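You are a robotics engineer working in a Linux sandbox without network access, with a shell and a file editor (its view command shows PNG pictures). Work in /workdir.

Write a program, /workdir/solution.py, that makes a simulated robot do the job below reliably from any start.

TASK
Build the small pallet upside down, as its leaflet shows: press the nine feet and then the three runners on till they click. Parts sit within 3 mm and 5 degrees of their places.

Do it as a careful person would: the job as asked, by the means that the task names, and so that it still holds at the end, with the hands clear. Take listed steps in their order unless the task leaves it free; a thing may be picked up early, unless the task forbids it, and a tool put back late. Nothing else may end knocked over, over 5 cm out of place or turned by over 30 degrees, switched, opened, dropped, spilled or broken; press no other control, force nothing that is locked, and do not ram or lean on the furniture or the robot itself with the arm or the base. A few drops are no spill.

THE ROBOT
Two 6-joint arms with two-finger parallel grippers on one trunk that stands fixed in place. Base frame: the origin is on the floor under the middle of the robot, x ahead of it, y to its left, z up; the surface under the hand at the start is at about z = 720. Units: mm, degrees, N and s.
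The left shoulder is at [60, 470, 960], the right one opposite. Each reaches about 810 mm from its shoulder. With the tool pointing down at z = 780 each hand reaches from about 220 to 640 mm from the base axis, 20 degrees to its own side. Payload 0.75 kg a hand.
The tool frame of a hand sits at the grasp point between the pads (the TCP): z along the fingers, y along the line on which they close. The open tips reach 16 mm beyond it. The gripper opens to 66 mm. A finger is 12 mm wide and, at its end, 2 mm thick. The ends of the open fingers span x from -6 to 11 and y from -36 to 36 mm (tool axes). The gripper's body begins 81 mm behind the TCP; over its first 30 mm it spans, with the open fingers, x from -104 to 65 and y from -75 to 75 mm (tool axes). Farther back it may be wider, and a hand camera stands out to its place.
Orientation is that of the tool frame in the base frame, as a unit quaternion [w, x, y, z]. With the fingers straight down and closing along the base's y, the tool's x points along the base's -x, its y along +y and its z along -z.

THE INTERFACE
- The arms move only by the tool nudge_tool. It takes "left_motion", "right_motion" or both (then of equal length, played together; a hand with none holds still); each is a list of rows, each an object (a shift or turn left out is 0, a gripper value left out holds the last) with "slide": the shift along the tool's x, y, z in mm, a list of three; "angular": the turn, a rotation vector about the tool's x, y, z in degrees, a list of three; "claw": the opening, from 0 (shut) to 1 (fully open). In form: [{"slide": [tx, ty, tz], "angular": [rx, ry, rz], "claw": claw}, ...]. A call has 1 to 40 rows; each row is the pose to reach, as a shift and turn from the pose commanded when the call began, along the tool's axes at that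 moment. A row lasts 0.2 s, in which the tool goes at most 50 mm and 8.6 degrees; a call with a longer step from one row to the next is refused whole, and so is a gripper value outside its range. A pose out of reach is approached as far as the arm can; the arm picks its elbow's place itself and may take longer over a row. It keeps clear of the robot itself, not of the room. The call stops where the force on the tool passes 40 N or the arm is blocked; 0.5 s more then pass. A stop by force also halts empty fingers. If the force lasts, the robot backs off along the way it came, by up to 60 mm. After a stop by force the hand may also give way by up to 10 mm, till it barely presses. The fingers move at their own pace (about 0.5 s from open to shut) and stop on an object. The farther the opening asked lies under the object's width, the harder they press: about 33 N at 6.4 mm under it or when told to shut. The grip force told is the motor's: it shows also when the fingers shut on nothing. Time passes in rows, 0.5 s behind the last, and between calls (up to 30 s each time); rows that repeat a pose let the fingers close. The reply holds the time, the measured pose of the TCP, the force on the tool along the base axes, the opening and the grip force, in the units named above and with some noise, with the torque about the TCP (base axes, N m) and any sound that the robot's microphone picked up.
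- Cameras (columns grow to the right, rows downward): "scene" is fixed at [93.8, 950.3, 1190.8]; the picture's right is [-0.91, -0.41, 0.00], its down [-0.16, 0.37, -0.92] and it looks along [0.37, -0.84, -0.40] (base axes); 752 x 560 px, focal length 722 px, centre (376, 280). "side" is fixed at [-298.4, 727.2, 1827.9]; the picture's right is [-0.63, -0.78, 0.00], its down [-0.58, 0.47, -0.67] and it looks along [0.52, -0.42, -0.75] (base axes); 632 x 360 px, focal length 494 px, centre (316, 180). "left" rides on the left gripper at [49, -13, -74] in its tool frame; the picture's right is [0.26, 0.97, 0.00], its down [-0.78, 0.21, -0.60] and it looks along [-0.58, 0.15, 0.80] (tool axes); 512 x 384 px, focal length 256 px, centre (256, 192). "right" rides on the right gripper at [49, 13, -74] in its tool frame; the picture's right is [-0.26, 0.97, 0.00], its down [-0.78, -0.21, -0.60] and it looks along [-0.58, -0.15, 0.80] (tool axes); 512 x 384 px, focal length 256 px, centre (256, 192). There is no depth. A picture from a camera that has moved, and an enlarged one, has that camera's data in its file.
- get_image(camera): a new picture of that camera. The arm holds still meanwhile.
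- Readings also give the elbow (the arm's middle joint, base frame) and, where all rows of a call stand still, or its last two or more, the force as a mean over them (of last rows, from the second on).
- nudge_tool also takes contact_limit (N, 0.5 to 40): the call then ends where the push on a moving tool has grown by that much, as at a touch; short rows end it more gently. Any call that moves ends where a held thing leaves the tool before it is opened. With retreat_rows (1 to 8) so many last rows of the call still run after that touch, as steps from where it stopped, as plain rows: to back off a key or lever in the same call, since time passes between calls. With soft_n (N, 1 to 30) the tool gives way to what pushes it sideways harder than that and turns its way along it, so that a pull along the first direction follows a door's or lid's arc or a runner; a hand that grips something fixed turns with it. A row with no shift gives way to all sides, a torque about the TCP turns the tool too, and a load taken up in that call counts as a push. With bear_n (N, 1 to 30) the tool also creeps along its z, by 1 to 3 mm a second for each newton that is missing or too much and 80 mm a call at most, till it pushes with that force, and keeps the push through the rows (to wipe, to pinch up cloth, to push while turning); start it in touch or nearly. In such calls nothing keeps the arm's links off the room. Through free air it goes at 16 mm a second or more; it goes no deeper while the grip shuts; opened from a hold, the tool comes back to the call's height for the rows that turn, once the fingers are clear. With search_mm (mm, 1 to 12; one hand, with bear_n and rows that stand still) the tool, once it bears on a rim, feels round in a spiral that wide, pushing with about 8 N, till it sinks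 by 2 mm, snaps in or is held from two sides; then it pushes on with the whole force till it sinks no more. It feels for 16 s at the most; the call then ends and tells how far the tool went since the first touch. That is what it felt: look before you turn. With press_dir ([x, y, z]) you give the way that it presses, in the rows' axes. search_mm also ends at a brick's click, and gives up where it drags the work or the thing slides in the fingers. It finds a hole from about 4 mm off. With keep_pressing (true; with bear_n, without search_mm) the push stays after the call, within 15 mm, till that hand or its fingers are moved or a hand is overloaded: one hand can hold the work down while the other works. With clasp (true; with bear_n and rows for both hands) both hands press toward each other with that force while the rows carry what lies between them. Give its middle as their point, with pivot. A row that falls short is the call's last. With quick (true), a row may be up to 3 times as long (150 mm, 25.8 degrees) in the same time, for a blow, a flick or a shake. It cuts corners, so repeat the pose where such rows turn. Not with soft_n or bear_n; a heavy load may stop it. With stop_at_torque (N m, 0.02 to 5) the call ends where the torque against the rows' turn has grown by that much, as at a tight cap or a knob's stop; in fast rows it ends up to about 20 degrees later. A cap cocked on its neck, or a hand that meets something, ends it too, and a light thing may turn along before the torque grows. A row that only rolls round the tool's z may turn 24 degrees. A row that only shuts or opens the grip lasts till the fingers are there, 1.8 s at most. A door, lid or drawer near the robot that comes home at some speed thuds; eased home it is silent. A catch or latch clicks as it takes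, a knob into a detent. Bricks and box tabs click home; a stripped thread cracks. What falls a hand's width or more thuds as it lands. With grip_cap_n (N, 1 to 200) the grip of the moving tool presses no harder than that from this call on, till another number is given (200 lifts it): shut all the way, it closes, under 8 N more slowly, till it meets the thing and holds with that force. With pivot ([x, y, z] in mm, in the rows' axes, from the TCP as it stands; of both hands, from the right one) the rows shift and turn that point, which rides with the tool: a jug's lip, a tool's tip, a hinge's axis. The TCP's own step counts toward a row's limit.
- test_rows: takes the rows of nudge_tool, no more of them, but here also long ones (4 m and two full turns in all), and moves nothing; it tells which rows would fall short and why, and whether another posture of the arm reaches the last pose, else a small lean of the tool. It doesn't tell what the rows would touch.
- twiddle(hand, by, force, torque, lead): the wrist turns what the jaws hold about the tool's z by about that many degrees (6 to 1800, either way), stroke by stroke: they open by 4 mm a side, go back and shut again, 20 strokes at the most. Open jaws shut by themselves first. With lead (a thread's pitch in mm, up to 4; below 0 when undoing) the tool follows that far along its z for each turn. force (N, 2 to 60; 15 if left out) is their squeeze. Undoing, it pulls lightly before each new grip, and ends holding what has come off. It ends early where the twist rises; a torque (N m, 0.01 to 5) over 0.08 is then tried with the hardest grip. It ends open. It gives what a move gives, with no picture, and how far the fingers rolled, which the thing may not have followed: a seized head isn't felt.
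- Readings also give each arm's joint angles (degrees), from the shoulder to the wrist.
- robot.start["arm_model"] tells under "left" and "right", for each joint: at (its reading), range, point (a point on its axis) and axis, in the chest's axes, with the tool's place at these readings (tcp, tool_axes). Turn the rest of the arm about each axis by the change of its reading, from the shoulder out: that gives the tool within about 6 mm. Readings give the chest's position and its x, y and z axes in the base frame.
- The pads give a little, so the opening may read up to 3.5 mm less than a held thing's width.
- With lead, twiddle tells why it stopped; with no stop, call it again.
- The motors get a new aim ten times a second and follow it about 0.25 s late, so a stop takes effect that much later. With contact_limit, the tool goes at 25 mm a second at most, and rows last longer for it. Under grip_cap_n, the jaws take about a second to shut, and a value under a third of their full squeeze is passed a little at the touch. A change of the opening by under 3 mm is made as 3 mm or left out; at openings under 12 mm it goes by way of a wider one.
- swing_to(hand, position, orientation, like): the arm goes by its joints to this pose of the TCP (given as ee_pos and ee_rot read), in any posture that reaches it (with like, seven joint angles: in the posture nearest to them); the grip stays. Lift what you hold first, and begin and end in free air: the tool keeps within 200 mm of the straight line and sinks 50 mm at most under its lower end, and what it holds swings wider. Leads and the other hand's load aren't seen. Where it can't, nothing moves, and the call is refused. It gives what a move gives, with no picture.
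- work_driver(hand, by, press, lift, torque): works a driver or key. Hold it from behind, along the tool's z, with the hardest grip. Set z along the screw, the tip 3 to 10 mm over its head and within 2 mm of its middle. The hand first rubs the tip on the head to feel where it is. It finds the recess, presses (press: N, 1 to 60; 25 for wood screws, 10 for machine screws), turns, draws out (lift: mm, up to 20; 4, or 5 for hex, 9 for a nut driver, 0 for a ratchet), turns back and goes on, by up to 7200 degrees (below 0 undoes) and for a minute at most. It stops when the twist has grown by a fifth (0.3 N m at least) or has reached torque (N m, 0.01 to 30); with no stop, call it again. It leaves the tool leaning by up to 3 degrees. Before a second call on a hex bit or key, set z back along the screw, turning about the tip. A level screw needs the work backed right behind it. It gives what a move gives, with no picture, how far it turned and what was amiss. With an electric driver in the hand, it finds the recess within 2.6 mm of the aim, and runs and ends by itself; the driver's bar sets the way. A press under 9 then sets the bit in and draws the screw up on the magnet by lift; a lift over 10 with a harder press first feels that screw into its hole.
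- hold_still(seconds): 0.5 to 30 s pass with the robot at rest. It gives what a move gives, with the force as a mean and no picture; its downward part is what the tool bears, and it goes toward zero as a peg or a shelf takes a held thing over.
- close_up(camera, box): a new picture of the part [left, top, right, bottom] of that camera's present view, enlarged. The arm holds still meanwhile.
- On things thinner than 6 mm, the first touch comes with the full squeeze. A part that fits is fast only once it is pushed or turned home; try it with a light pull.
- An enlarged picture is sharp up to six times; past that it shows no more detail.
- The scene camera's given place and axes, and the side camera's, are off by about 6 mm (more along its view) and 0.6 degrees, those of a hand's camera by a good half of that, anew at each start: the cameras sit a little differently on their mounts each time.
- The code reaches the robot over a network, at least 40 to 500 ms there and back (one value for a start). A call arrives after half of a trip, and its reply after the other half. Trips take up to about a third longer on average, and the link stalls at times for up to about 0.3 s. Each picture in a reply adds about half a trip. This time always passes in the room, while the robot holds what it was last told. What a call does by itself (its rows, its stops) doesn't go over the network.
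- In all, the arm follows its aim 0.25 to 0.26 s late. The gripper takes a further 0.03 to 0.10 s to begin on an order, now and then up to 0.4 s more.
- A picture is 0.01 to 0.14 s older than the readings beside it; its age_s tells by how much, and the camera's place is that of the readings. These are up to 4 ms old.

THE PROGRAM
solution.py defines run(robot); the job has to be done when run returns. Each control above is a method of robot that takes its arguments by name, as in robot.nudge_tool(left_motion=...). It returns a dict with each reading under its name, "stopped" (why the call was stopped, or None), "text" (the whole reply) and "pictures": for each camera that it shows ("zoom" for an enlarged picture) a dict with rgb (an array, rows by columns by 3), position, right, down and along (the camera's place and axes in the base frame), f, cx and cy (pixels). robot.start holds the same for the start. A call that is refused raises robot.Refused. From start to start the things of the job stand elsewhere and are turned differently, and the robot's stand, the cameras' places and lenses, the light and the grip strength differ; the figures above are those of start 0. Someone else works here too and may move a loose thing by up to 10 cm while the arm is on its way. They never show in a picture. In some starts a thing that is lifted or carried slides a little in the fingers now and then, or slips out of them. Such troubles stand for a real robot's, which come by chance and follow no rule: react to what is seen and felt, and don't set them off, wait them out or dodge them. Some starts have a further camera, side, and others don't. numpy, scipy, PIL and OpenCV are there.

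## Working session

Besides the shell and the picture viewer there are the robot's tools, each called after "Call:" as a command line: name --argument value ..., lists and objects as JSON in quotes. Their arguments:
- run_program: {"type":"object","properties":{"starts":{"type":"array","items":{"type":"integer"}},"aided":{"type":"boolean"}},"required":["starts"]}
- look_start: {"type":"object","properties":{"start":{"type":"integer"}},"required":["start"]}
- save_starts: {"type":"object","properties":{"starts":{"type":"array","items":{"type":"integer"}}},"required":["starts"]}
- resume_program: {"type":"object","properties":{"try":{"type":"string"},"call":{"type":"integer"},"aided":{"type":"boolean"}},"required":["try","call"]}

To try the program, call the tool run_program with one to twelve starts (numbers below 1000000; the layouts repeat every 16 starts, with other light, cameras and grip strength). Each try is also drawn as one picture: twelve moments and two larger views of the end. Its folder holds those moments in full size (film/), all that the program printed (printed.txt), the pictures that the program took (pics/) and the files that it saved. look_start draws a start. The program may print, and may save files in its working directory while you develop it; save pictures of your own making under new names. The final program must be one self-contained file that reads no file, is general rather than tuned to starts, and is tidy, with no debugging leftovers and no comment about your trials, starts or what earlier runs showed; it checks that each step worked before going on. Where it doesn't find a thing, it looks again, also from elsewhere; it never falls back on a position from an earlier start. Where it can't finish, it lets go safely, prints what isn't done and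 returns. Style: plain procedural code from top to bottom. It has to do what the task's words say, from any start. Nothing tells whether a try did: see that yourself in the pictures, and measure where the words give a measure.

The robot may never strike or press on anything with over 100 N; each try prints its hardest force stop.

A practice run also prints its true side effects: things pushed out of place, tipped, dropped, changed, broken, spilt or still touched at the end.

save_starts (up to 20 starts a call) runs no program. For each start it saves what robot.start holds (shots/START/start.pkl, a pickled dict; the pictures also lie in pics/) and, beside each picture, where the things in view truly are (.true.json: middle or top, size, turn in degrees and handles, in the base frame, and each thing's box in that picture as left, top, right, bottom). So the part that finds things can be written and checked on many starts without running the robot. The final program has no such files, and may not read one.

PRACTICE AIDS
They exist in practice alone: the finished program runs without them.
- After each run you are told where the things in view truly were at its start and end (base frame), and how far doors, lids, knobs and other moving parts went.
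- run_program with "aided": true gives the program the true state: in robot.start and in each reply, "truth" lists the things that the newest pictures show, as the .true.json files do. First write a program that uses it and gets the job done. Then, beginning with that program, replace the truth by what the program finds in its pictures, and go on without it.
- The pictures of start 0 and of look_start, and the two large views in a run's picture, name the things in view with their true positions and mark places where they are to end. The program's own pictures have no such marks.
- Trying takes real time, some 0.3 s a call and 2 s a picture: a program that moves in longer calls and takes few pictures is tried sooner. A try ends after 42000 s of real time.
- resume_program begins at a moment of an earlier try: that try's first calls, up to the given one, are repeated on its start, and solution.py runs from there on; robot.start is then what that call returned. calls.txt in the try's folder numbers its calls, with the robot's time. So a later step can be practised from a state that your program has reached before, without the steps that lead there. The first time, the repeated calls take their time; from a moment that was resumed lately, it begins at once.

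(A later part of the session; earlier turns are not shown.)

View /workdir/runs/045_start255/film.png

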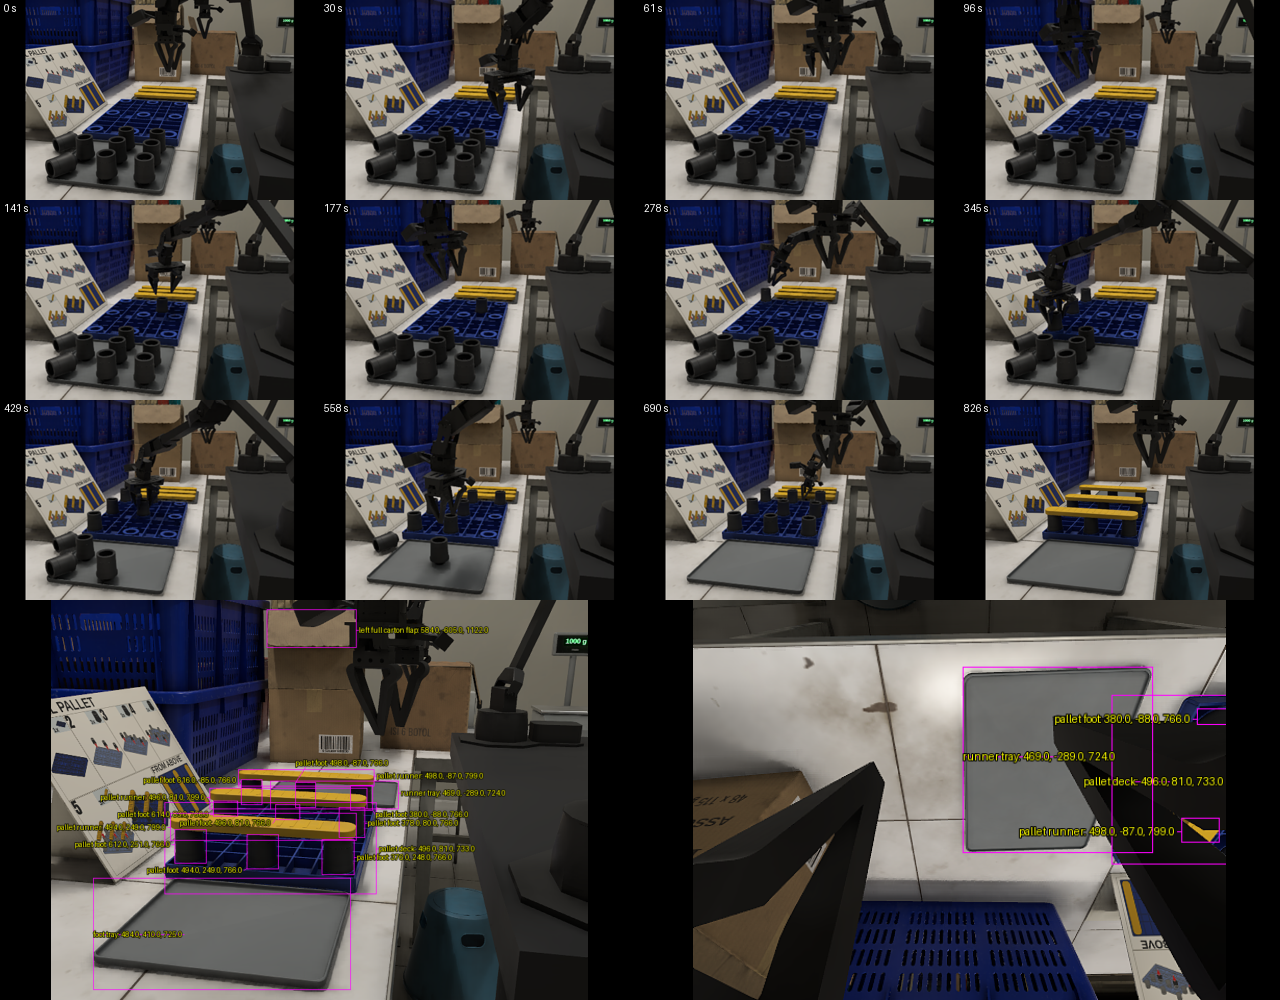

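View /workdir/runs/045_start252/film.png

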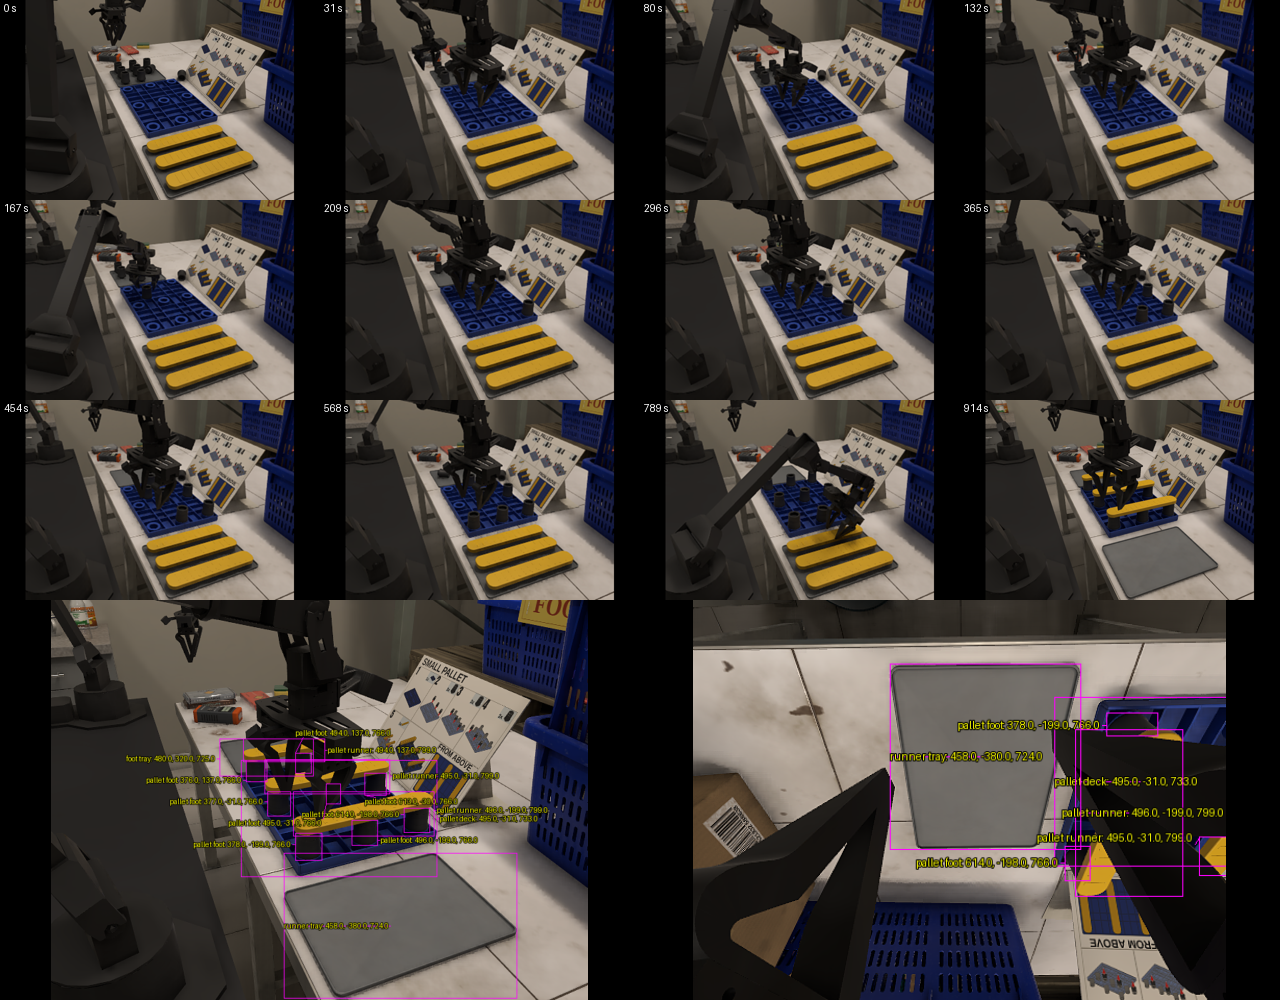

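Call:
run_program --starts '[256,257,258,259,260,261,262,263,272,273,274,275]'

```text
start 256: the program ran to its end; ended at 774 s after 408 calls; force stops 0; side effects: none; picture: runs/046_start256/film.png
truly, at the start (base frame, mm): pallet deck middle [406.0, 79.0, 733.0], turned -90.0 degrees; pallet foot middle [342.0, 496.0, 756.0], turned -90.0 degrees; pallet foot middle [342.0, 420.0, 756.0], turned -90.0 degrees; pallet foot middle [342.0, 344.0, 756.0], turned -90.0 degrees; pallet foot middle [430.0, 496.0, 756.0], turned -90.0 degrees; pallet foot middle [430.0, 420.0, 756.0], turned -90.0 degrees; pallet foot middle [430.0, 344.0, 756.0], turned -90.0 degrees; pallet foot middle [518.0, 496.0, 756.0], turned -90.0 degrees; pallet foot middle [518.0, 420.0, 756.0], turned -90.0 degrees; pallet foot middle [623.0, 448.0, 743.0], turned 154.0 degrees; pallet runner middle [451.0, -205.0, 737.0], turned -90.0 degrees; pallet runner middle [451.0, -283.0, 737.0], turned -90.0 degrees; pallet runner middle [451.0, -361.0, 737.0], turned -90.0 degrees; foot tray middle [430.0, 420.0, 725.0], turned -90.0 degrees; runner tray middle [451.0, -283.0, 724.0], turned -90.0 degrees; pallet leaflet middle [738.0, 166.0, 853.0], turned -85.0 degrees
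truly, at the end (base frame, mm): pallet deck middle [406.0, 84.0, 733.0], turned -91.0 degrees; pallet foot middle [526.0, 250.0, 766.0], turned -50.0 degrees; pallet foot middle [524.0, 82.0, 766.0], turned -46.0 degrees; pallet foot middle [522.0, -86.0, 766.0], turned -81.0 degrees; pallet foot middle [408.0, 252.0, 766.0], turned -121.0 degrees; pallet foot middle [406.0, 84.0, 766.0], turned -91.0 degrees; pallet foot middle [404.0, -84.0, 766.0], turned -71.0 degrees; pallet foot middle [288.0, 85.0, 766.0], turned -151.0 degrees; pallet foot middle [286.0, -83.0, 766.0], turned 171.0 degrees; pallet foot middle [290.0, 253.0, 766.0], turned -71.0 degrees; pallet runner middle [408.0, 252.0, 799.0], turned -91.0 degrees; pallet runner middle [406.0, 84.0, 799.0], turned -91.0 degrees; pallet runner middle [404.0, -84.0, 799.0], turned -91.0 degrees; foot tray middle [430.0, 420.0, 725.0], turned -90.0 degrees; runner tray middle [451.0, -283.0, 724.0], turned -90.0 degrees; left full carton flap middle [534.0, -605.0, 1122.0], turned to 243.0 degrees (shut 0.0, open 190.0)
truly, parts that move: left full carton flap turns from 0 (shut) to 190 (open) degrees: 243 at the start, 243 to 243 on the way, 243 at the end; barcode reader clear key slides from 0 (shut) to 2 (open) mm: -0 at the start, -0 to -0 on the way, -0 at the end
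The pallet is built.

start 257: the program ran to its end; ended at 777 s after 445 calls; force stops 0; side effects: none; picture: runs/046_start257/film.png
truly, at the start (base frame, mm): pallet deck middle [456.0, 75.0, 733.0], turned -92.0 degrees; pallet foot middle [274.0, 515.0, 743.0], turned -132.0 degrees; pallet foot middle [342.0, 420.0, 756.0], turned -90.0 degrees; pallet foot middle [342.0, 344.0, 756.0], turned -90.0 degrees; pallet foot middle [430.0, 496.0, 756.0], turned -90.0 degrees; pallet foot middle [430.0, 420.0, 756.0], turned -90.0 degrees; pallet foot middle [430.0, 344.0, 756.0], turned -90.0 degrees; pallet foot middle [518.0, 496.0, 756.0], turned -90.0 degrees; pallet foot middle [518.0, 420.0, 756.0], turned -90.0 degrees; pallet foot middle [606.0, 424.0, 743.0], turned 142.0 degrees; pallet runner middle [440.0, -197.0, 737.0], turned -91.0 degrees; pallet runner middle [438.0, -275.0, 737.0], turned -91.0 degrees; pallet runner middle [436.0, -353.0, 737.0], turned -91.0 degrees; foot tray middle [430.0, 420.0, 725.0], turned -90.0 degrees; runner tray middle [438.0, -275.0, 724.0], turned -91.0 degrees; pallet leaflet middle [735.0, 112.0, 853.0], turned -90.0 degrees
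truly, at the end (base frame, mm): pallet deck middle [456.0, 76.0, 733.0], turned -92.0 degrees; pallet foot middle [338.0, 81.0, 766.0], turned -18.0 degrees; pallet foot middle [574.0, 71.0, 766.0], turned 8.0 degrees; pallet foot middle [567.0, -97.0, 766.0], turned -65.0 degrees; pallet foot middle [456.0, 76.0, 766.0], turned -142.0 degrees; pallet foot middle [449.0, -91.0, 766.0], turned 117.0 degrees; pallet foot middle [581.0, 239.0, 766.0], turned -63.0 degrees; pallet foot middle [331.0, -86.0, 766.0], turned -153.0 degrees; pallet foot middle [463.0, 244.0, 766.0], turned -73.0 degrees; pallet foot middle [345.0, 249.0, 766.0], turned -20.0 degrees; pallet runner middle [463.0, 244.0, 799.0], turned -92.0 degrees; pallet runner middle [456.0, 76.0, 799.0], turned -92.0 degrees; pallet runner middle [449.0, -91.0, 799.0], turned -92.0 degrees; foot tray middle [430.0, 420.0, 725.0], turned -90.0 degrees; runner tray middle [438.0, -275.0, 724.0], turned -91.0 degrees; left full carton flap middle [534.0, -605.0, 1122.0], turned to 243.0 degrees (shut 0.0, open 190.0)
truly, parts that move: left full carton flap turns from 0 (shut) to 190 (open) degrees: 243 at the start, 243 to 243 on the way, 243 at the end; barcode reader clear key slides from 0 (shut) to 2 (open) mm: -0 at the start, -0 to -0 on the way, -0 at the end
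The pallet is built.

start 258: the program ran to its end; ended at 722 s after 384 calls; force stops 0; side effects: none; picture: runs/046_start258/film.png
truly, at the start (base frame, mm): pallet deck middle [420.0, 74.0, 733.0], turned -91.0 degrees; pallet foot middle [343.0, 495.0, 756.0], turned -92.0 degrees; pallet foot middle [340.0, 419.0, 756.0], turned -92.0 degrees; pallet foot middle [337.0, 343.0, 756.0], turned -92.0 degrees; pallet foot middle [431.0, 491.0, 756.0], turned -92.0 degrees; pallet foot middle [428.0, 415.0, 756.0], turned -92.0 degrees; pallet foot middle [425.0, 339.0, 756.0], turned -92.0 degrees; pallet foot middle [519.0, 487.0, 756.0], turned -92.0 degrees; pallet foot middle [516.0, 412.0, 756.0], turned -92.0 degrees; pallet foot middle [513.0, 336.0, 756.0], turned -92.0 degrees; pallet runner middle [431.0, -206.0, 737.0], turned -81.0 degrees; pallet runner middle [442.0, -283.0, 737.0], turned -81.0 degrees; pallet runner middle [454.0, -360.0, 737.0], turned -81.0 degrees; foot tray middle [428.0, 415.0, 725.0], turned -92.0 degrees; runner tray middle [442.0, -283.0, 724.0], turned -81.0 degrees; barcode reader middle [340.0, 740.0, 742.0], turned -30.0 degrees
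truly, at the end (base frame, mm): pallet deck middle [422.0, 73.0, 733.0], turned -92.0 degrees; pallet foot middle [545.0, 238.0, 766.0], turned -55.0 degrees; pallet foot middle [540.0, 70.0, 766.0], turned -35.0 degrees; pallet foot middle [536.0, -98.0, 766.0], turned -77.0 degrees; pallet foot middle [427.0, 241.0, 766.0], turned -126.0 degrees; pallet foot middle [422.0, 73.0, 766.0], turned -95.0 degrees; pallet foot middle [418.0, -94.0, 766.0], turned -55.0 degrees; pallet foot middle [309.0, 245.0, 766.0], turned -146.0 degrees; pallet foot middle [305.0, 77.0, 766.0], turned -105.0 degrees; pallet foot middle [300.0, -91.0, 766.0], turned -115.0 degrees; pallet runner middle [427.0, 241.0, 799.0], turned -92.0 degrees; pallet runner middle [422.0, 73.0, 799.0], turned -92.0 degrees; pallet runner middle [418.0, -94.0, 799.0], turned -92.0 degrees; foot tray middle [428.0, 415.0, 725.0], turned -92.0 degrees; runner tray middle [442.0, -283.0, 724.0], turned -81.0 degrees; left full carton flap middle [534.0, -605.0, 1122.0], turned to 243.0 degrees (shut 0.0, open 190.0)
truly, parts that move: left full carton flap turns from 0 (shut) to 190 (open) degrees: 243 at the start, 243 to 243 on the way, 243 at the end; barcode reader clear key slides from 0 (shut) to 2 (open) mm: -0 at the start, -0 to -0 on the way, -0 at the end
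The pallet is built.

start 259: the program ran to its end; ended at 589 s after 392 calls; force stops 0; side effects: none; picture: runs/046_start259/film.png
truly, at the start (base frame, mm): pallet deck middle [445.0, 130.0, 733.0], turned -90.0 degrees; pallet foot middle [337.0, 549.0, 756.0], turned -91.0 degrees; pallet foot middle [335.0, 473.0, 756.0], turned -91.0 degrees; pallet foot middle [333.0, 397.0, 756.0], turned -91.0 degrees; pallet foot middle [425.0, 547.0, 756.0], turned -91.0 degrees; pallet foot middle [423.0, 471.0, 756.0], turned -91.0 degrees; pallet foot middle [421.0, 395.0, 756.0], turned -91.0 degrees; pallet foot middle [513.0, 545.0, 756.0], turned -91.0 degrees; pallet foot middle [511.0, 469.0, 756.0], turned -91.0 degrees; pallet foot middle [509.0, 393.0, 756.0], turned -91.0 degrees; pallet runner middle [452.0, -170.0, 737.0], turned -103.0 degrees; pallet runner middle [435.0, -246.0, 737.0], turned -103.0 degrees; pallet runner middle [417.0, -322.0, 737.0], turned -103.0 degrees; foot tray middle [423.0, 471.0, 725.0], turned -91.0 degrees; runner tray middle [435.0, -246.0, 724.0], turned -103.0 degrees; barcode reader middle [340.0, 790.0, 742.0], turned -30.0 degrees
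truly, at the end (base frame, mm): pallet deck middle [444.0, 131.0, 733.0], turned -90.0 degrees; pallet foot middle [563.0, 299.0, 766.0], turned -132.0 degrees; pallet foot middle [562.0, 131.0, 766.0], turned 178.0 degrees; pallet foot middle [562.0, -37.0, 766.0], turned 158.0 degrees; pallet foot middle [445.0, 299.0, 766.0], turned -122.0 degrees; pallet foot middle [444.0, 131.0, 766.0], turned -161.0 degrees; pallet foot middle [444.0, -37.0, 766.0], turned 169.0 degrees; pallet foot middle [327.0, 300.0, 766.0], turned -130.0 degrees; pallet foot middle [326.0, 132.0, 766.0], turned -171.0 degrees; pallet foot middle [326.0, -36.0, 766.0], turned 179.0 degrees; pallet runner middle [445.0, 299.0, 799.0], turned -90.0 degrees; pallet runner middle [444.0, 131.0, 799.0], turned -90.0 degrees; pallet runner middle [444.0, -37.0, 799.0], turned -90.0 degrees; foot tray middle [423.0, 471.0, 725.0], turned -91.0 degrees; left full carton flap middle [534.0, -555.0, 1122.0], turned to 243.0 degrees (shut 0.0, open 190.0); runner tray middle [435.0, -246.0, 724.0], turned -103.0 degrees
truly, parts that move: left full carton flap turns from 0 (shut) to 190 (open) degrees: 243 at the start, 243 to 243 on the way, 243 at the end; barcode reader clear key slides from 0 (shut) to 2 (open) mm: -0 at the start, -0 to -0 on the way, -0 at the end; near full carton flap turns from 0 (shut) to 190 (open) degrees: 267 at the start, 267 to 267 on the way, 267 at the end
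The pallet is built.

start 260: the program ran to its end; ended at 799 s after 468 calls; force stops 0; side effects: none; picture: runs/046_start260/film.png
truly, at the start (base frame, mm): pallet deck middle [446.0, 75.0, 733.0], turned -88.0 degrees; pallet foot middle [342.0, 496.0, 756.0], turned -90.0 degrees; pallet foot middle [342.0, 420.0, 756.0], turned -90.0 degrees; pallet foot middle [342.0, 344.0, 756.0], turned -90.0 degrees; pallet foot middle [430.0, 496.0, 756.0], turned -90.0 degrees; pallet foot middle [430.0, 420.0, 756.0], turned -90.0 degrees; pallet foot middle [430.0, 344.0, 756.0], turned -90.0 degrees; pallet foot middle [518.0, 496.0, 756.0], turned -90.0 degrees; pallet foot middle [518.0, 420.0, 756.0], turned -90.0 degrees; pallet foot middle [628.0, 337.0, 743.0], turned -54.0 degrees; pallet runner middle [448.0, -208.0, 737.0], turned -80.0 degrees; pallet runner middle [463.0, -284.0, 737.0], turned -80.0 degrees; pallet runner middle [477.0, -361.0, 737.0], turned -80.0 degrees; foot tray middle [430.0, 420.0, 725.0], turned -90.0 degrees; runner tray middle [463.0, -284.0, 724.0], turned -80.0 degrees; pallet leaflet middle [746.0, 118.0, 853.0], turned -90.0 degrees
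truly, at the end (base frame, mm): pallet deck middle [450.0, 73.0, 733.0], turned -88.0 degrees; pallet foot middle [562.0, 245.0, 766.0], turned -177.0 degrees; pallet foot middle [568.0, 77.0, 766.0], turned 163.0 degrees; pallet foot middle [573.0, -91.0, 766.0], turned 146.0 degrees; pallet foot middle [444.0, 241.0, 766.0], turned -128.0 degrees; pallet foot middle [450.0, 73.0, 766.0], turned -168.0 degrees; pallet foot middle [455.0, -95.0, 766.0], turned 113.0 degrees; pallet foot middle [332.0, 69.0, 766.0], turned -158.0 degrees; pallet foot middle [337.0, -99.0, 766.0], turned -178.0 degrees; pallet foot middle [326.0, 237.0, 766.0], turned 118.0 degrees; pallet runner middle [444.0, 241.0, 799.0], turned -88.0 degrees; pallet runner middle [450.0, 73.0, 799.0], turned -88.0 degrees; pallet runner middle [455.0, -95.0, 799.0], turned -88.0 degrees; foot tray middle [430.0, 420.0, 725.0], turned -90.0 degrees; left full carton flap middle [534.0, -605.0, 1122.0], turned to 243.0 degrees (shut 0.0, open 190.0); runner tray middle [463.0, -284.0, 724.0], turned -80.0 degrees
truly, parts that move: left full carton flap turns from 0 (shut) to 190 (open) degrees: 243 at the start, 243 to 243 on the way, 243 at the end; barcode reader clear key slides from 0 (shut) to 2 (open) mm: -0 at the start, -0 to -0 on the way, -0 at the end
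trying again: a part slipped from the right hand
trying again: a part slipped from the right hand
The pallet is built.

start 261: the program ran to its end; ended at 735 s after 446 calls; force stops 0; side effects: none; picture: runs/046_start261/film.png
truly, at the start (base frame, mm): pallet deck middle [445.0, 80.0, 733.0], turned -90.0 degrees; pallet foot middle [332.0, 511.0, 756.0], turned -91.0 degrees; pallet foot middle [330.0, 435.0, 756.0], turned -91.0 degrees; pallet foot middle [328.0, 359.0, 756.0], turned -91.0 degrees; pallet foot middle [420.0, 509.0, 756.0], turned -91.0 degrees; pallet foot middle [418.0, 433.0, 756.0], turned -91.0 degrees; pallet foot middle [416.0, 357.0, 756.0], turned -91.0 degrees; pallet foot middle [516.0, 476.0, 747.0], turned -101.0 degrees; pallet foot middle [506.0, 431.0, 756.0], turned -91.0 degrees; pallet foot middle [600.0, 363.0, 743.0], turned -63.0 degrees; pallet runner middle [425.0, -202.0, 737.0], turned -91.0 degrees; pallet runner middle [423.0, -280.0, 737.0], turned -91.0 degrees; pallet runner middle [421.0, -358.0, 737.0], turned -91.0 degrees; foot tray middle [418.0, 433.0, 725.0], turned -91.0 degrees; barcode reader middle [340.0, 740.0, 742.0], turned -30.0 degrees; runner tray middle [423.0, -280.0, 724.0], turned -91.0 degrees
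truly, at the end (base frame, mm): pallet deck middle [447.0, 80.0, 733.0], turned -90.0 degrees; pallet foot middle [565.0, 248.0, 766.0], turned 170.0 degrees; pallet foot middle [565.0, 80.0, 766.0], turned 150.0 degrees; pallet foot middle [566.0, -88.0, 766.0], turned 160.0 degrees; pallet foot middle [447.0, 248.0, 766.0], turned -130.0 degrees; pallet foot middle [447.0, 80.0, 766.0], turned -170.0 degrees; pallet foot middle [448.0, -88.0, 766.0], turned 110.0 degrees; pallet foot middle [329.0, 79.0, 766.0], turned 136.0 degrees; pallet foot middle [330.0, -89.0, 766.0], turned 140.0 degrees; pallet foot middle [329.0, 247.0, 766.0], turned -88.0 degrees; pallet runner middle [447.0, 248.0, 799.0], turned -90.0 degrees; pallet runner middle [447.0, 80.0, 799.0], turned -90.0 degrees; pallet runner middle [448.0, -88.0, 799.0], turned -90.0 degrees; foot tray middle [418.0, 433.0, 725.0], turned -91.0 degrees; runner tray middle [423.0, -280.0, 724.0], turned -91.0 degrees; barcode reader middle [340.0, 740.0, 742.0], turned -30.0 degrees
truly, parts that move: barcode reader clear key slides from 0 (shut) to 2 (open) mm: -0 at the start, -0 to -0 on the way, -0 at the end; left full carton flap turns from 0 (shut) to 190 (open) degrees: 243 at the start, 243 to 243 on the way, 243 at the end
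The pallet is built.

start 262: the program ran to its end; ended at 872 s after 467 calls; force stops 0; side effects: none; picture: runs/046_start262/film.png
truly, at the start (base frame, mm): pallet deck middle [476.0, 26.0, 733.0], turned -93.0 degrees; pallet foot middle [358.0, 459.0, 756.0], turned -94.0 degrees; pallet foot middle [354.0, 383.0, 756.0], turned -94.0 degrees; pallet foot middle [349.0, 307.0, 756.0], turned -94.0 degrees; pallet foot middle [446.0, 454.0, 756.0], turned -94.0 degrees; pallet foot middle [441.0, 378.0, 756.0], turned -94.0 degrees; pallet foot middle [437.0, 302.0, 756.0], turned -94.0 degrees; pallet foot middle [534.0, 448.0, 756.0], turned -94.0 degrees; pallet foot middle [529.0, 372.0, 756.0], turned -94.0 degrees; pallet foot middle [650.0, 332.0, 743.0], turned -21.0 degrees; pallet runner middle [426.0, -256.0, 737.0], turned -89.0 degrees; pallet runner middle [428.0, -334.0, 737.0], turned -89.0 degrees; pallet runner middle [430.0, -411.0, 737.0], turned -89.0 degrees; foot tray middle [441.0, 378.0, 725.0], turned -94.0 degrees
truly, at the end (base frame, mm): pallet deck middle [479.0, 27.0, 733.0], turned -93.0 degrees; pallet foot middle [604.0, 189.0, 766.0], turned -176.0 degrees; pallet foot middle [596.0, 21.0, 766.0], turned 125.0 degrees; pallet foot middle [588.0, -147.0, 766.0], turned 171.0 degrees; pallet foot middle [479.0, 27.0, 766.0], turned -136.0 degrees; pallet foot middle [361.0, 32.0, 766.0], turned 21.0 degrees; pallet foot middle [471.0, -141.0, 766.0], turned -108.0 degrees; pallet foot middle [353.0, -136.0, 766.0], turned 114.0 degrees; pallet foot middle [487.0, 194.0, 766.0], turned -156.0 degrees; pallet foot middle [369.0, 200.0, 766.0], turned 124.0 degrees; pallet runner middle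 [487.0, 194.0, 799.0], turned -93.0 degrees; pallet runner middle [479.0, 27.0, 799.0], turned 87.0 degrees; pallet runner middle [471.0, -141.0, 799.0], turned -93.0 degrees; runner tray middle [428.0, -333.0, 724.0], turned -89.0 degrees; foot tray middle [442.0, 378.0, 725.0], turned -94.0 degrees; left full carton flap middle [534.0, -655.0, 1122.0], turned to 243.0 degrees (shut 0.0, open 190.0)
truly, parts that move: left full carton flap turns from 0 (shut) to 190 (open) degrees: 243 at the start, 243 to 243 on the way, 243 at the end; barcode reader clear key slides from 0 (shut) to 2 (open) mm: -0 at the start, -0 to -0 on the way, -0 at the end
trying again: a part has moved
The pallet is built.

start 263: the program ran to its end; ended at 757 s after 495 calls; force stops 0; side effects: none; picture: runs/046_start263/film.png
truly, at the start (base frame, mm): pallet deck middle [489.0, 76.0, 733.0], turned -92.0 degrees; pallet foot middle [392.0, 496.0, 756.0], turned -90.0 degrees; pallet foot middle [392.0, 420.0, 756.0], turned -90.0 degrees; pallet foot middle [392.0, 344.0, 756.0], turned -90.0 degrees; pallet foot middle [309.0, 534.0, 743.0], turned 152.0 degrees; pallet foot middle [480.0, 420.0, 756.0], turned -90.0 degrees; pallet foot middle [480.0, 344.0, 756.0], turned -90.0 degrees; pallet foot middle [568.0, 496.0, 756.0], turned -90.0 degrees; pallet foot middle [568.0, 420.0, 756.0], turned -90.0 degrees; pallet foot middle [650.0, 377.0, 743.0], turned -91.0 degrees; pallet runner middle [487.0, -200.0, 737.0], turned -88.0 degrees; pallet runner middle [490.0, -278.0, 737.0], turned -88.0 degrees; pallet runner middle [492.0, -356.0, 737.0], turned -88.0 degrees; foot tray middle [480.0, 420.0, 725.0], turned -90.0 degrees; runner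 tray middle [490.0, -278.0, 724.0], turned -88.0 degrees
truly, at the end (base frame, mm): pallet deck middle [490.0, 77.0, 733.0], turned -92.0 degrees; pallet foot middle [613.0, 241.0, 766.0], turned -113.0 degrees; pallet foot middle [608.0, 73.0, 766.0], turned 129.0 degrees; pallet foot middle [603.0, -95.0, 766.0], turned -115.0 degrees; pallet foot middle [372.0, 80.0, 766.0], turned 17.0 degrees; pallet foot middle [490.0, 77.0, 766.0], turned -132.0 degrees; pallet foot middle [485.0, -91.0, 766.0], turned -105.0 degrees; pallet foot middle [367.0, -88.0, 766.0], turned -153.0 degrees; pallet foot middle [495.0, 244.0, 766.0], turned -73.0 degrees; pallet foot middle [377.0, 248.0, 766.0], turned -46.0 degrees; pallet runner middle [495.0, 244.0, 799.0], turned -92.0 degrees; pallet runner middle [490.0, 77.0, 799.0], turned -92.0 degrees; pallet runner middle [485.0, -91.0, 799.0], turned -92.0 degrees; foot tray middle [480.0, 420.0, 725.0], turned -90.0 degrees; runner tray middle [490.0, -278.0, 724.0], turned -88.0 degrees; left full carton flap middle [584.0, -605.0, 1122.0], turned to 243.0 degrees (shut 0.0, open 190.0)
truly, parts that move: left full carton flap turns from 0 (shut) to 190 (open) degrees: 243 at the start, 243 to 243 on the way, 243 at the end; barcode reader clear key slides from 0 (shut) to 2 (open) mm: -0 at the start, -0 to -0 on the way, -0 at the end
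trying again: the grip missed a part
The pallet is built.

start 272: the program ran to its end; ended at 759 s after 413 calls; force stops 0; side effects: none; picture: runs/046_start272/film.png
truly, at the start (base frame, mm): pallet deck middle [406.0, 80.0, 733.0], turned -90.0 degrees; pallet foot middle [342.0, 496.0, 756.0], turned -90.0 degrees; pallet foot middle [342.0, 420.0, 756.0], turned -90.0 degrees; pallet foot middle [342.0, 344.0, 756.0], turned -90.0 degrees; pallet foot middle [430.0, 496.0, 756.0], turned -90.0 degrees; pallet foot middle [430.0, 420.0, 756.0], turned -90.0 degrees; pallet foot middle [430.0, 344.0, 756.0], turned -90.0 degrees; pallet foot middle [518.0, 496.0, 756.0], turned -90.0 degrees; pallet foot middle [518.0, 420.0, 756.0], turned -90.0 degrees; pallet foot middle [623.0, 448.0, 743.0], turned 154.0 degrees; pallet runner middle [451.0, -205.0, 737.0], turned -90.0 degrees; pallet runner middle [451.0, -283.0, 737.0], turned -90.0 degrees; pallet runner middle [451.0, -361.0, 737.0], turned -90.0 degrees; foot tray middle [430.0, 420.0, 725.0], turned -90.0 degrees; runner tray middle [451.0, -283.0, 724.0], turned -90.0 degrees; pallet leaflet middle [738.0, 166.0, 853.0], turned -85.0 degrees
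truly, at the end (base frame, mm): pallet deck middle [405.0, 83.0, 733.0], turned -90.0 degrees; pallet foot middle [523.0, 251.0, 766.0], turned -50.0 degrees; pallet foot middle [523.0, 83.0, 766.0], turned -40.0 degrees; pallet foot middle [522.0, -85.0, 766.0], turned -80.0 degrees; pallet foot middle [405.0, 251.0, 766.0], turned -120.0 degrees; pallet foot middle [405.0, 83.0, 766.0], turned -90.0 degrees; pallet foot middle [404.0, -85.0, 766.0], turned -69.0 degrees; pallet foot middle [287.0, 84.0, 766.0], turned -150.0 degrees; pallet foot middle [286.0, -84.0, 766.0], turned -110.0 degrees; pallet foot middle [287.0, 252.0, 766.0], turned -70.0 degrees; pallet runner middle [405.0, 251.0, 799.0], turned -90.0 degrees; pallet runner middle [405.0, 83.0, 799.0], turned -90.0 degrees; pallet runner middle [404.0, -85.0, 799.0], turned -90.0 degrees; foot tray middle [430.0, 420.0, 725.0], turned -90.0 degrees; runner tray middle [451.0, -283.0, 724.0], turned -90.0 degrees; left full carton flap middle [534.0, -605.0, 1122.0], turned to 243.0 degrees (shut 0.0, open 190.0)
truly, parts that move: left full carton flap turns from 0 (shut) to 190 (open) degrees: 243 at the start, 243 to 243 on the way, 243 at the end; barcode reader clear key slides from 0 (shut) to 2 (open) mm: -0 at the start, -0 to -0 on the way, -0 at the end
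The pallet is built.

start 273: the program ran to its end; ended at 871 s after 462 calls; force stops 0; side effects: none; picture: runs/046_start273/film.png
truly, at the start (base frame, mm): pallet deck middle [456.0, 75.0, 733.0], turned -92.0 degrees; pallet foot middle [274.0, 515.0, 743.0], turned -132.0 degrees; pallet foot middle [342.0, 420.0, 756.0], turned -90.0 degrees; pallet foot middle [342.0, 344.0, 756.0], turned -90.0 degrees; pallet foot middle [430.0, 496.0, 756.0], turned -90.0 degrees; pallet foot middle [430.0, 420.0, 756.0], turned -90.0 degrees; pallet foot middle [430.0, 344.0, 756.0], turned -90.0 degrees; pallet foot middle [518.0, 496.0, 756.0], turned -90.0 degrees; pallet foot middle [518.0, 420.0, 756.0], turned -90.0 degrees; pallet foot middle [606.0, 424.0, 743.0], turned 142.0 degrees; pallet runner middle [440.0, -197.0, 737.0], turned -91.0 degrees; pallet runner middle [438.0, -275.0, 737.0], turned -91.0 degrees; pallet runner middle [436.0, -353.0, 737.0], turned -91.0 degrees; foot tray middle [430.0, 420.0, 725.0], turned -90.0 degrees; runner tray middle [438.0, -275.0, 724.0], turned -91.0 degrees; pallet leaflet middle [735.0, 112.0, 853.0], turned -90.0 degrees
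truly, at the end (base frame, mm): pallet deck middle [456.0, 76.0, 733.0], turned -93.0 degrees; pallet foot middle [338.0, 82.0, 766.0], turned -20.0 degrees; pallet foot middle [574.0, 70.0, 766.0], turned 7.0 degrees; pallet foot middle [565.0, -98.0, 766.0], turned -76.0 degrees; pallet foot middle [456.0, 76.0, 766.0], turned -82.0 degrees; pallet foot middle [447.0, -92.0, 766.0], turned 116.0 degrees; pallet foot middle [582.0, 238.0, 766.0], turned -64.0 degrees; pallet foot middle [330.0, -86.0, 766.0], turned -153.0 degrees; pallet foot middle [464.0, 244.0, 766.0], turned -74.0 degrees; pallet foot middle [346.0, 250.0, 766.0], turned -24.0 degrees; pallet runner middle [464.0, 244.0, 799.0], turned -93.0 degrees; pallet runner middle [456.0, 76.0, 799.0], turned -93.0 degrees; pallet runner middle [447.0, -92.0, 799.0], turned -93.0 degrees; foot tray middle [430.0, 420.0, 725.0], turned -90.0 degrees; runner tray middle [438.0, -274.0, 724.0], turned -91.0 degrees; left full carton flap middle [534.0, -605.0, 1122.0], turned to 243.0 degrees (shut 0.0, open 190.0)
truly, parts that move: left full carton flap turns from 0 (shut) to 190 (open) degrees: 243 at the start, 243 to 243 on the way, 243 at the end; barcode reader clear key slides from 0 (shut) to 2 (open) mm: -0 at the start, -0 to -0 on the way, -0 at the end
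trying again: a part has moved
The pallet is built.

start 274: the program ran to its end; ended at 569 s after 383 calls; force stops 0; side effects: none; picture: runs/046_start274/film.png
truly, at the start (base frame, mm): pallet deck middle [420.0, 74.0, 733.0], turned -91.0 degrees; pallet foot middle [343.0, 495.0, 756.0], turned -92.0 degrees; pallet foot middle [340.0, 419.0, 756.0], turned -92.0 degrees; pallet foot middle [337.0, 343.0, 756.0], turned -92.0 degrees; pallet foot middle [431.0, 491.0, 756.0], turned -92.0 degrees; pallet foot middle [428.0, 415.0, 756.0], turned -92.0 degrees; pallet foot middle [425.0, 339.0, 756.0], turned -92.0 degrees; pallet foot middle [519.0, 487.0, 756.0], turned -92.0 degrees; pallet foot middle [516.0, 411.0, 756.0], turned -92.0 degrees; pallet foot middle [513.0, 336.0, 756.0], turned -92.0 degrees; pallet runner middle [430.0, -206.0, 737.0], turned -81.0 degrees; pallet runner middle [442.0, -283.0, 737.0], turned -81.0 degrees; pallet runner middle [454.0, -360.0, 737.0], turned -81.0 degrees; foot tray middle [428.0, 415.0, 725.0], turned -92.0 degrees; runner tray middle [442.0, -283.0, 724.0], turned -81.0 degrees
truly, at the end (base frame, mm): pallet deck middle [420.0, 76.0, 733.0], turned -92.0 degrees; pallet foot middle [544.0, 240.0, 766.0], turned -55.0 degrees; pallet foot middle [538.0, 72.0, 766.0], turned -56.0 degrees; pallet foot middle [533.0, -96.0, 766.0], turned -78.0 degrees; pallet foot middle [426.0, 243.0, 766.0], turned -125.0 degrees; pallet foot middle [420.0, 76.0, 766.0], turned -95.0 degrees; pallet foot middle [415.0, -92.0, 766.0], turned -55.0 degrees; pallet foot middle [308.0, 247.0, 766.0], turned -136.0 degrees; pallet foot middle [303.0, 79.0, 766.0], turned -105.0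 degrees; pallet foot middle [297.0, -89.0, 766.0], turned -115.0 degrees; pallet runner middle [426.0, 243.0, 799.0], turned -92.0 degrees; pallet runner middle [420.0, 76.0, 799.0], turned -92.0 degrees; pallet runner middle [415.0, -92.0, 799.0], turned -92.0 degrees; foot tray middle [428.0, 415.0, 725.0], turned -92.0 degrees; runner tray middle [442.0, -283.0, 724.0], turned -81.0 degrees; left full carton flap middle [534.0, -605.0, 1122.0], turned to 243.0 degrees (shut 0.0, open 190.0)
truly, parts that move: left full carton flap turns from 0 (shut) to 190 (open) degrees: 243 at the start, 243 to 243 on the way, 243 at the end; barcode reader clear key slides from 0 (shut) to 2 (open) mm: -0 at the start, -0 to -0 on the way, -0 at the end
The pallet is built.

start 275: the program ran to its end; ended at 581 s after 389 calls; force stops 0; side effects: none; picture: runs/046_start275/film.png
truly, at the start (base frame, mm): pallet deck middle [445.0, 130.0, 733.0], turned -90.0 degrees; pallet foot middle [337.0, 549.0, 756.0], turned -91.0 degrees; pallet foot middle [335.0, 473.0, 756.0], turned -91.0 degrees; pallet foot middle [333.0, 397.0, 756.0], turned -91.0 degrees; pallet foot middle [425.0, 547.0, 756.0], turned -91.0 degrees; pallet foot middle [423.0, 471.0, 756.0], turned -91.0 degrees; pallet foot middle [421.0, 395.0, 756.0], turned -91.0 degrees; pallet foot middle [513.0, 545.0, 756.0], turned -91.0 degrees; pallet foot middle [511.0, 469.0, 756.0], turned -91.0 degrees; pallet foot middle [509.0, 393.0, 756.0], turned -91.0 degrees; pallet runner middle [452.0, -170.0, 737.0], turned -103.0 degrees; pallet runner middle [435.0, -246.0, 737.0], turned -103.0 degrees; pallet runner middle [417.0, -322.0, 737.0], turned -103.0 degrees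; foot tray middle [423.0, 471.0, 725.0], turned -91.0 degrees; runner tray middle [435.0, -246.0, 724.0], turned -103.0 degrees; pallet leaflet middle [744.0, 233.0, 853.0], turned -90.0 degrees
truly, at the end (base frame, mm): pallet deck middle [447.0, 130.0, 733.0], turned -90.0 degrees; pallet foot middle [565.0, 298.0, 766.0], turned -131.0 degrees; pallet foot middle [565.0, 130.0, 766.0], turned 179.0 degrees; pallet foot middle [565.0, -38.0, 766.0], turned 158.0 degrees; pallet foot middle [447.0, 298.0, 766.0], turned -121.0 degrees; pallet foot middle [447.0, 130.0, 766.0], turned -161.0 degrees; pallet foot middle [447.0, -38.0, 766.0], turned -171.0 degrees; pallet foot middle [329.0, 298.0, 766.0], turned -132.0 degrees; pallet foot middle [329.0, 130.0, 766.0], turned -171.0 degrees; pallet foot middle [329.0, -38.0, 766.0], turned 179.0 degrees; pallet runner middle [447.0, 298.0, 799.0], turned -90.0 degrees; pallet runner middle [447.0, 130.0, 799.0], turned -90.0 degrees; pallet runner middle [447.0, -38.0, 799.0], turned -90.0 degrees; foot tray middle [423.0, 471.0, 725.0], turned -91.0 degrees; left full carton flap middle [534.0, -555.0, 1122.0], turned to 243.0 degrees (shut 0.0, open 190.0); runner tray middle [435.0, -246.0, 724.0], turned -103.0 degrees
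truly, parts that move: left full carton flap turns from 0 (shut) to 190 (open) degrees: 243 at the start, 243 to 243 on the way, 243 at the end; barcode reader clear key slides from 0 (shut) to 2 (open) mm: -0 at the start, -0 to -0 on the way, -0 at the end; near full carton flap turns from 0 (shut) to 190 (open) degrees: 267 at the start, 267 to 267 on the way, 267 at the end
The pallet is built.
```

```bash
cd /workdir && cat src/core.py src/see.py src/job.py | cmp - solution.py && echo "solution.py = final build"; grep -nE "open\(|pickle|truth|np\.load|imread|imwrite|TODO|debug|start [0-9]" solution.py; grep -n "print(" solution.py; ls runs/046_start260; cat runs/04[56]_*/printed.txt | sort | uniq -c; grep -l slipped runs/04[56]_*/printed.txt; grep -rl "truly, at the end" runs/046_start260 | head
```

```text
solution.py = final build
649:                print("looking from where the hand is:", mishap)
1626:            print("trying again:", mishap)
1660:            print(mishap)
1677:        print("The pallet is built.")
1680:        print(f"Not finished ({trouble}): {max(9 - done, 0)} feet and {min(12 - done, 3)} runners are not pressed on.")
1684:        print("The hands could not be parked:", trouble)
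calls.txt
film
film.png
pics
printed.txt
solution.py
     24 The pallet is built.
      1 trying again: a part has been put back
      5 trying again: a part has moved
      1 trying again: a part has turned in the fingers
      1 trying again: a part slipped from the left hand
      3 trying again: a part slipped from the right hand
      2 trying again: the grip missed a part
runs/045_start246/printed.txt
runs/045_start255/printed.txt
runs/046_start260/printed.txt
```

View /workdir/runs/046_start260/film.png

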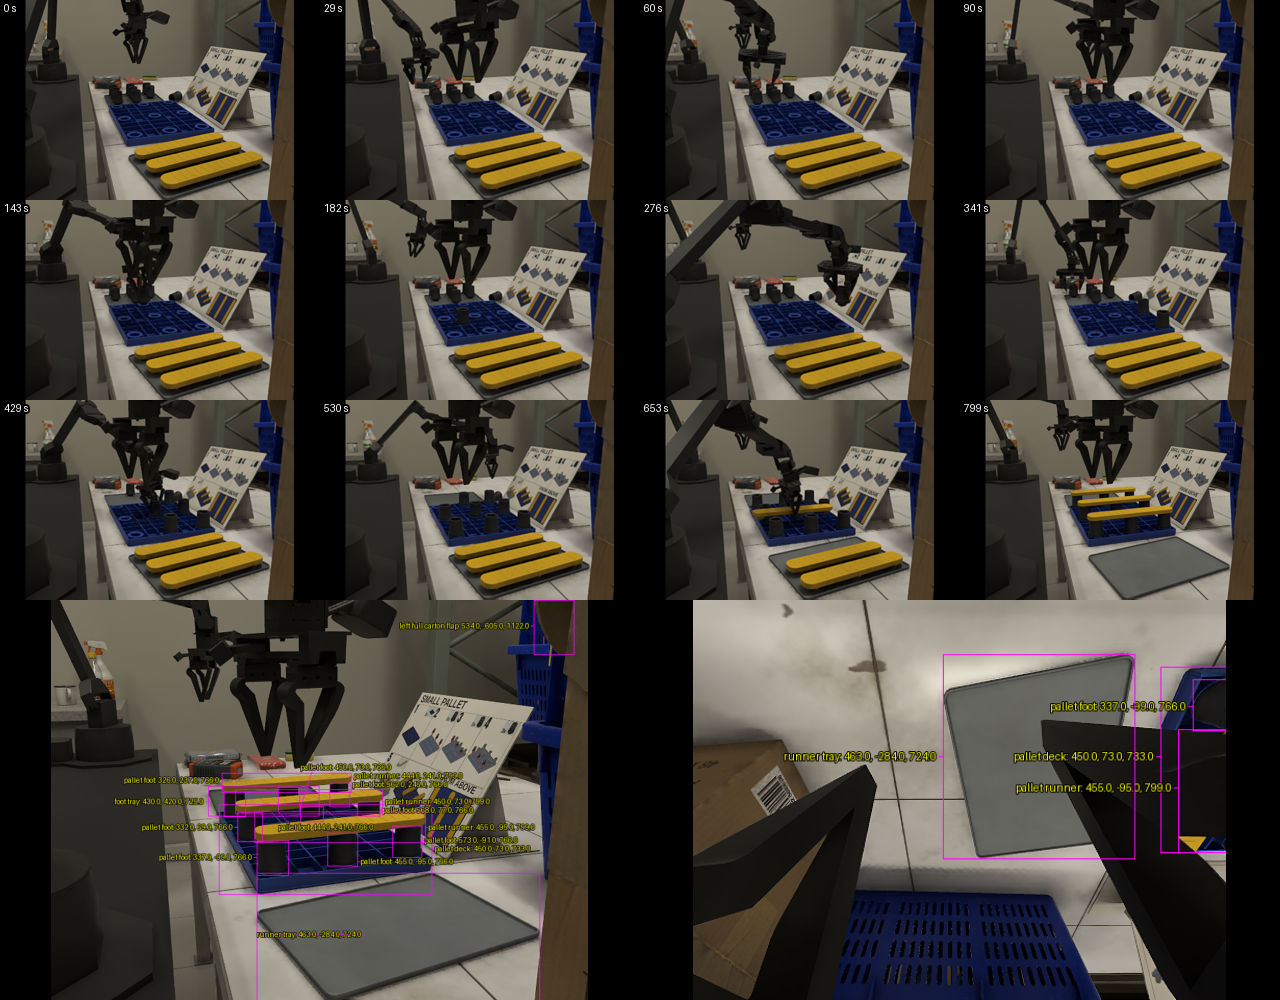

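```bash
cd /workdir && cmp solution.py runs/046_start260/solution.py && cmp solution.py runs/045_start244/solution.py && echo "same file as tested" && python - <<'E'
import numpy as np
D={246:((479,25,-93),[(606,187),(597,19),(589,-149),(488,193),(479,25),(471,-143),(362,31),(353,-137),(370,199)],[(488,193,-93),(479,25,87),(471,-143,-93)]),
252:((495,-31,-90),[(612,138),(613,-30),(614,-198),(494,137),(495,-31),(496,-199),(378,-199),(377,-31),(376,137)],[(494,137,90),(495,-31,-90),(496,-199,-90)]),
255:((496,81,-89),[(612,251),(614,83),(616,-85),(494,249),(496,81),(498,-87),(378,80),(380,-88),(376,248)],[(494,249,-89),(496,81,-89),(498,-87,-89)]),
260:((450,73,-88),[(562,245),(568,77),(573,-91),(444,241),(450,73),(455,-95),(332,69),(337,-99),(326,237)],[(444,241,-88),(450,73,-88),(455,-95,-88)])}
S=np.array([(x,y) for x in(-118.4,0,118.4) for y in(-168,0,168)])
for k,(d,f,r) in D.items():
    a=np.radians(d[2]+90);R=np.array([[np.cos(a),-np.sin(a)],[np.sin(a),np.cos(a)]]);W=S@R.T+d[:2]
    m=lambda P:max(np.linalg.norm(W-p[:2],axis=1).min() for p in P)
    print(k,'feet %.1f mm'%m(f),'runners %.1f mm'%m(r),'turn',max(abs((p[2]-d[2]+90)%180-90) for p in r))
E
```

```text
same file as tested
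246 feet 1.3 mm runners 0.8 mm turn 0
252 feet 1.7 mm runners 1.0 mm turn 0
255 feet 1.7 mm runners 0.9 mm turn 0
260 feet 1.2 mm runners 0.9 mm turn 0
```

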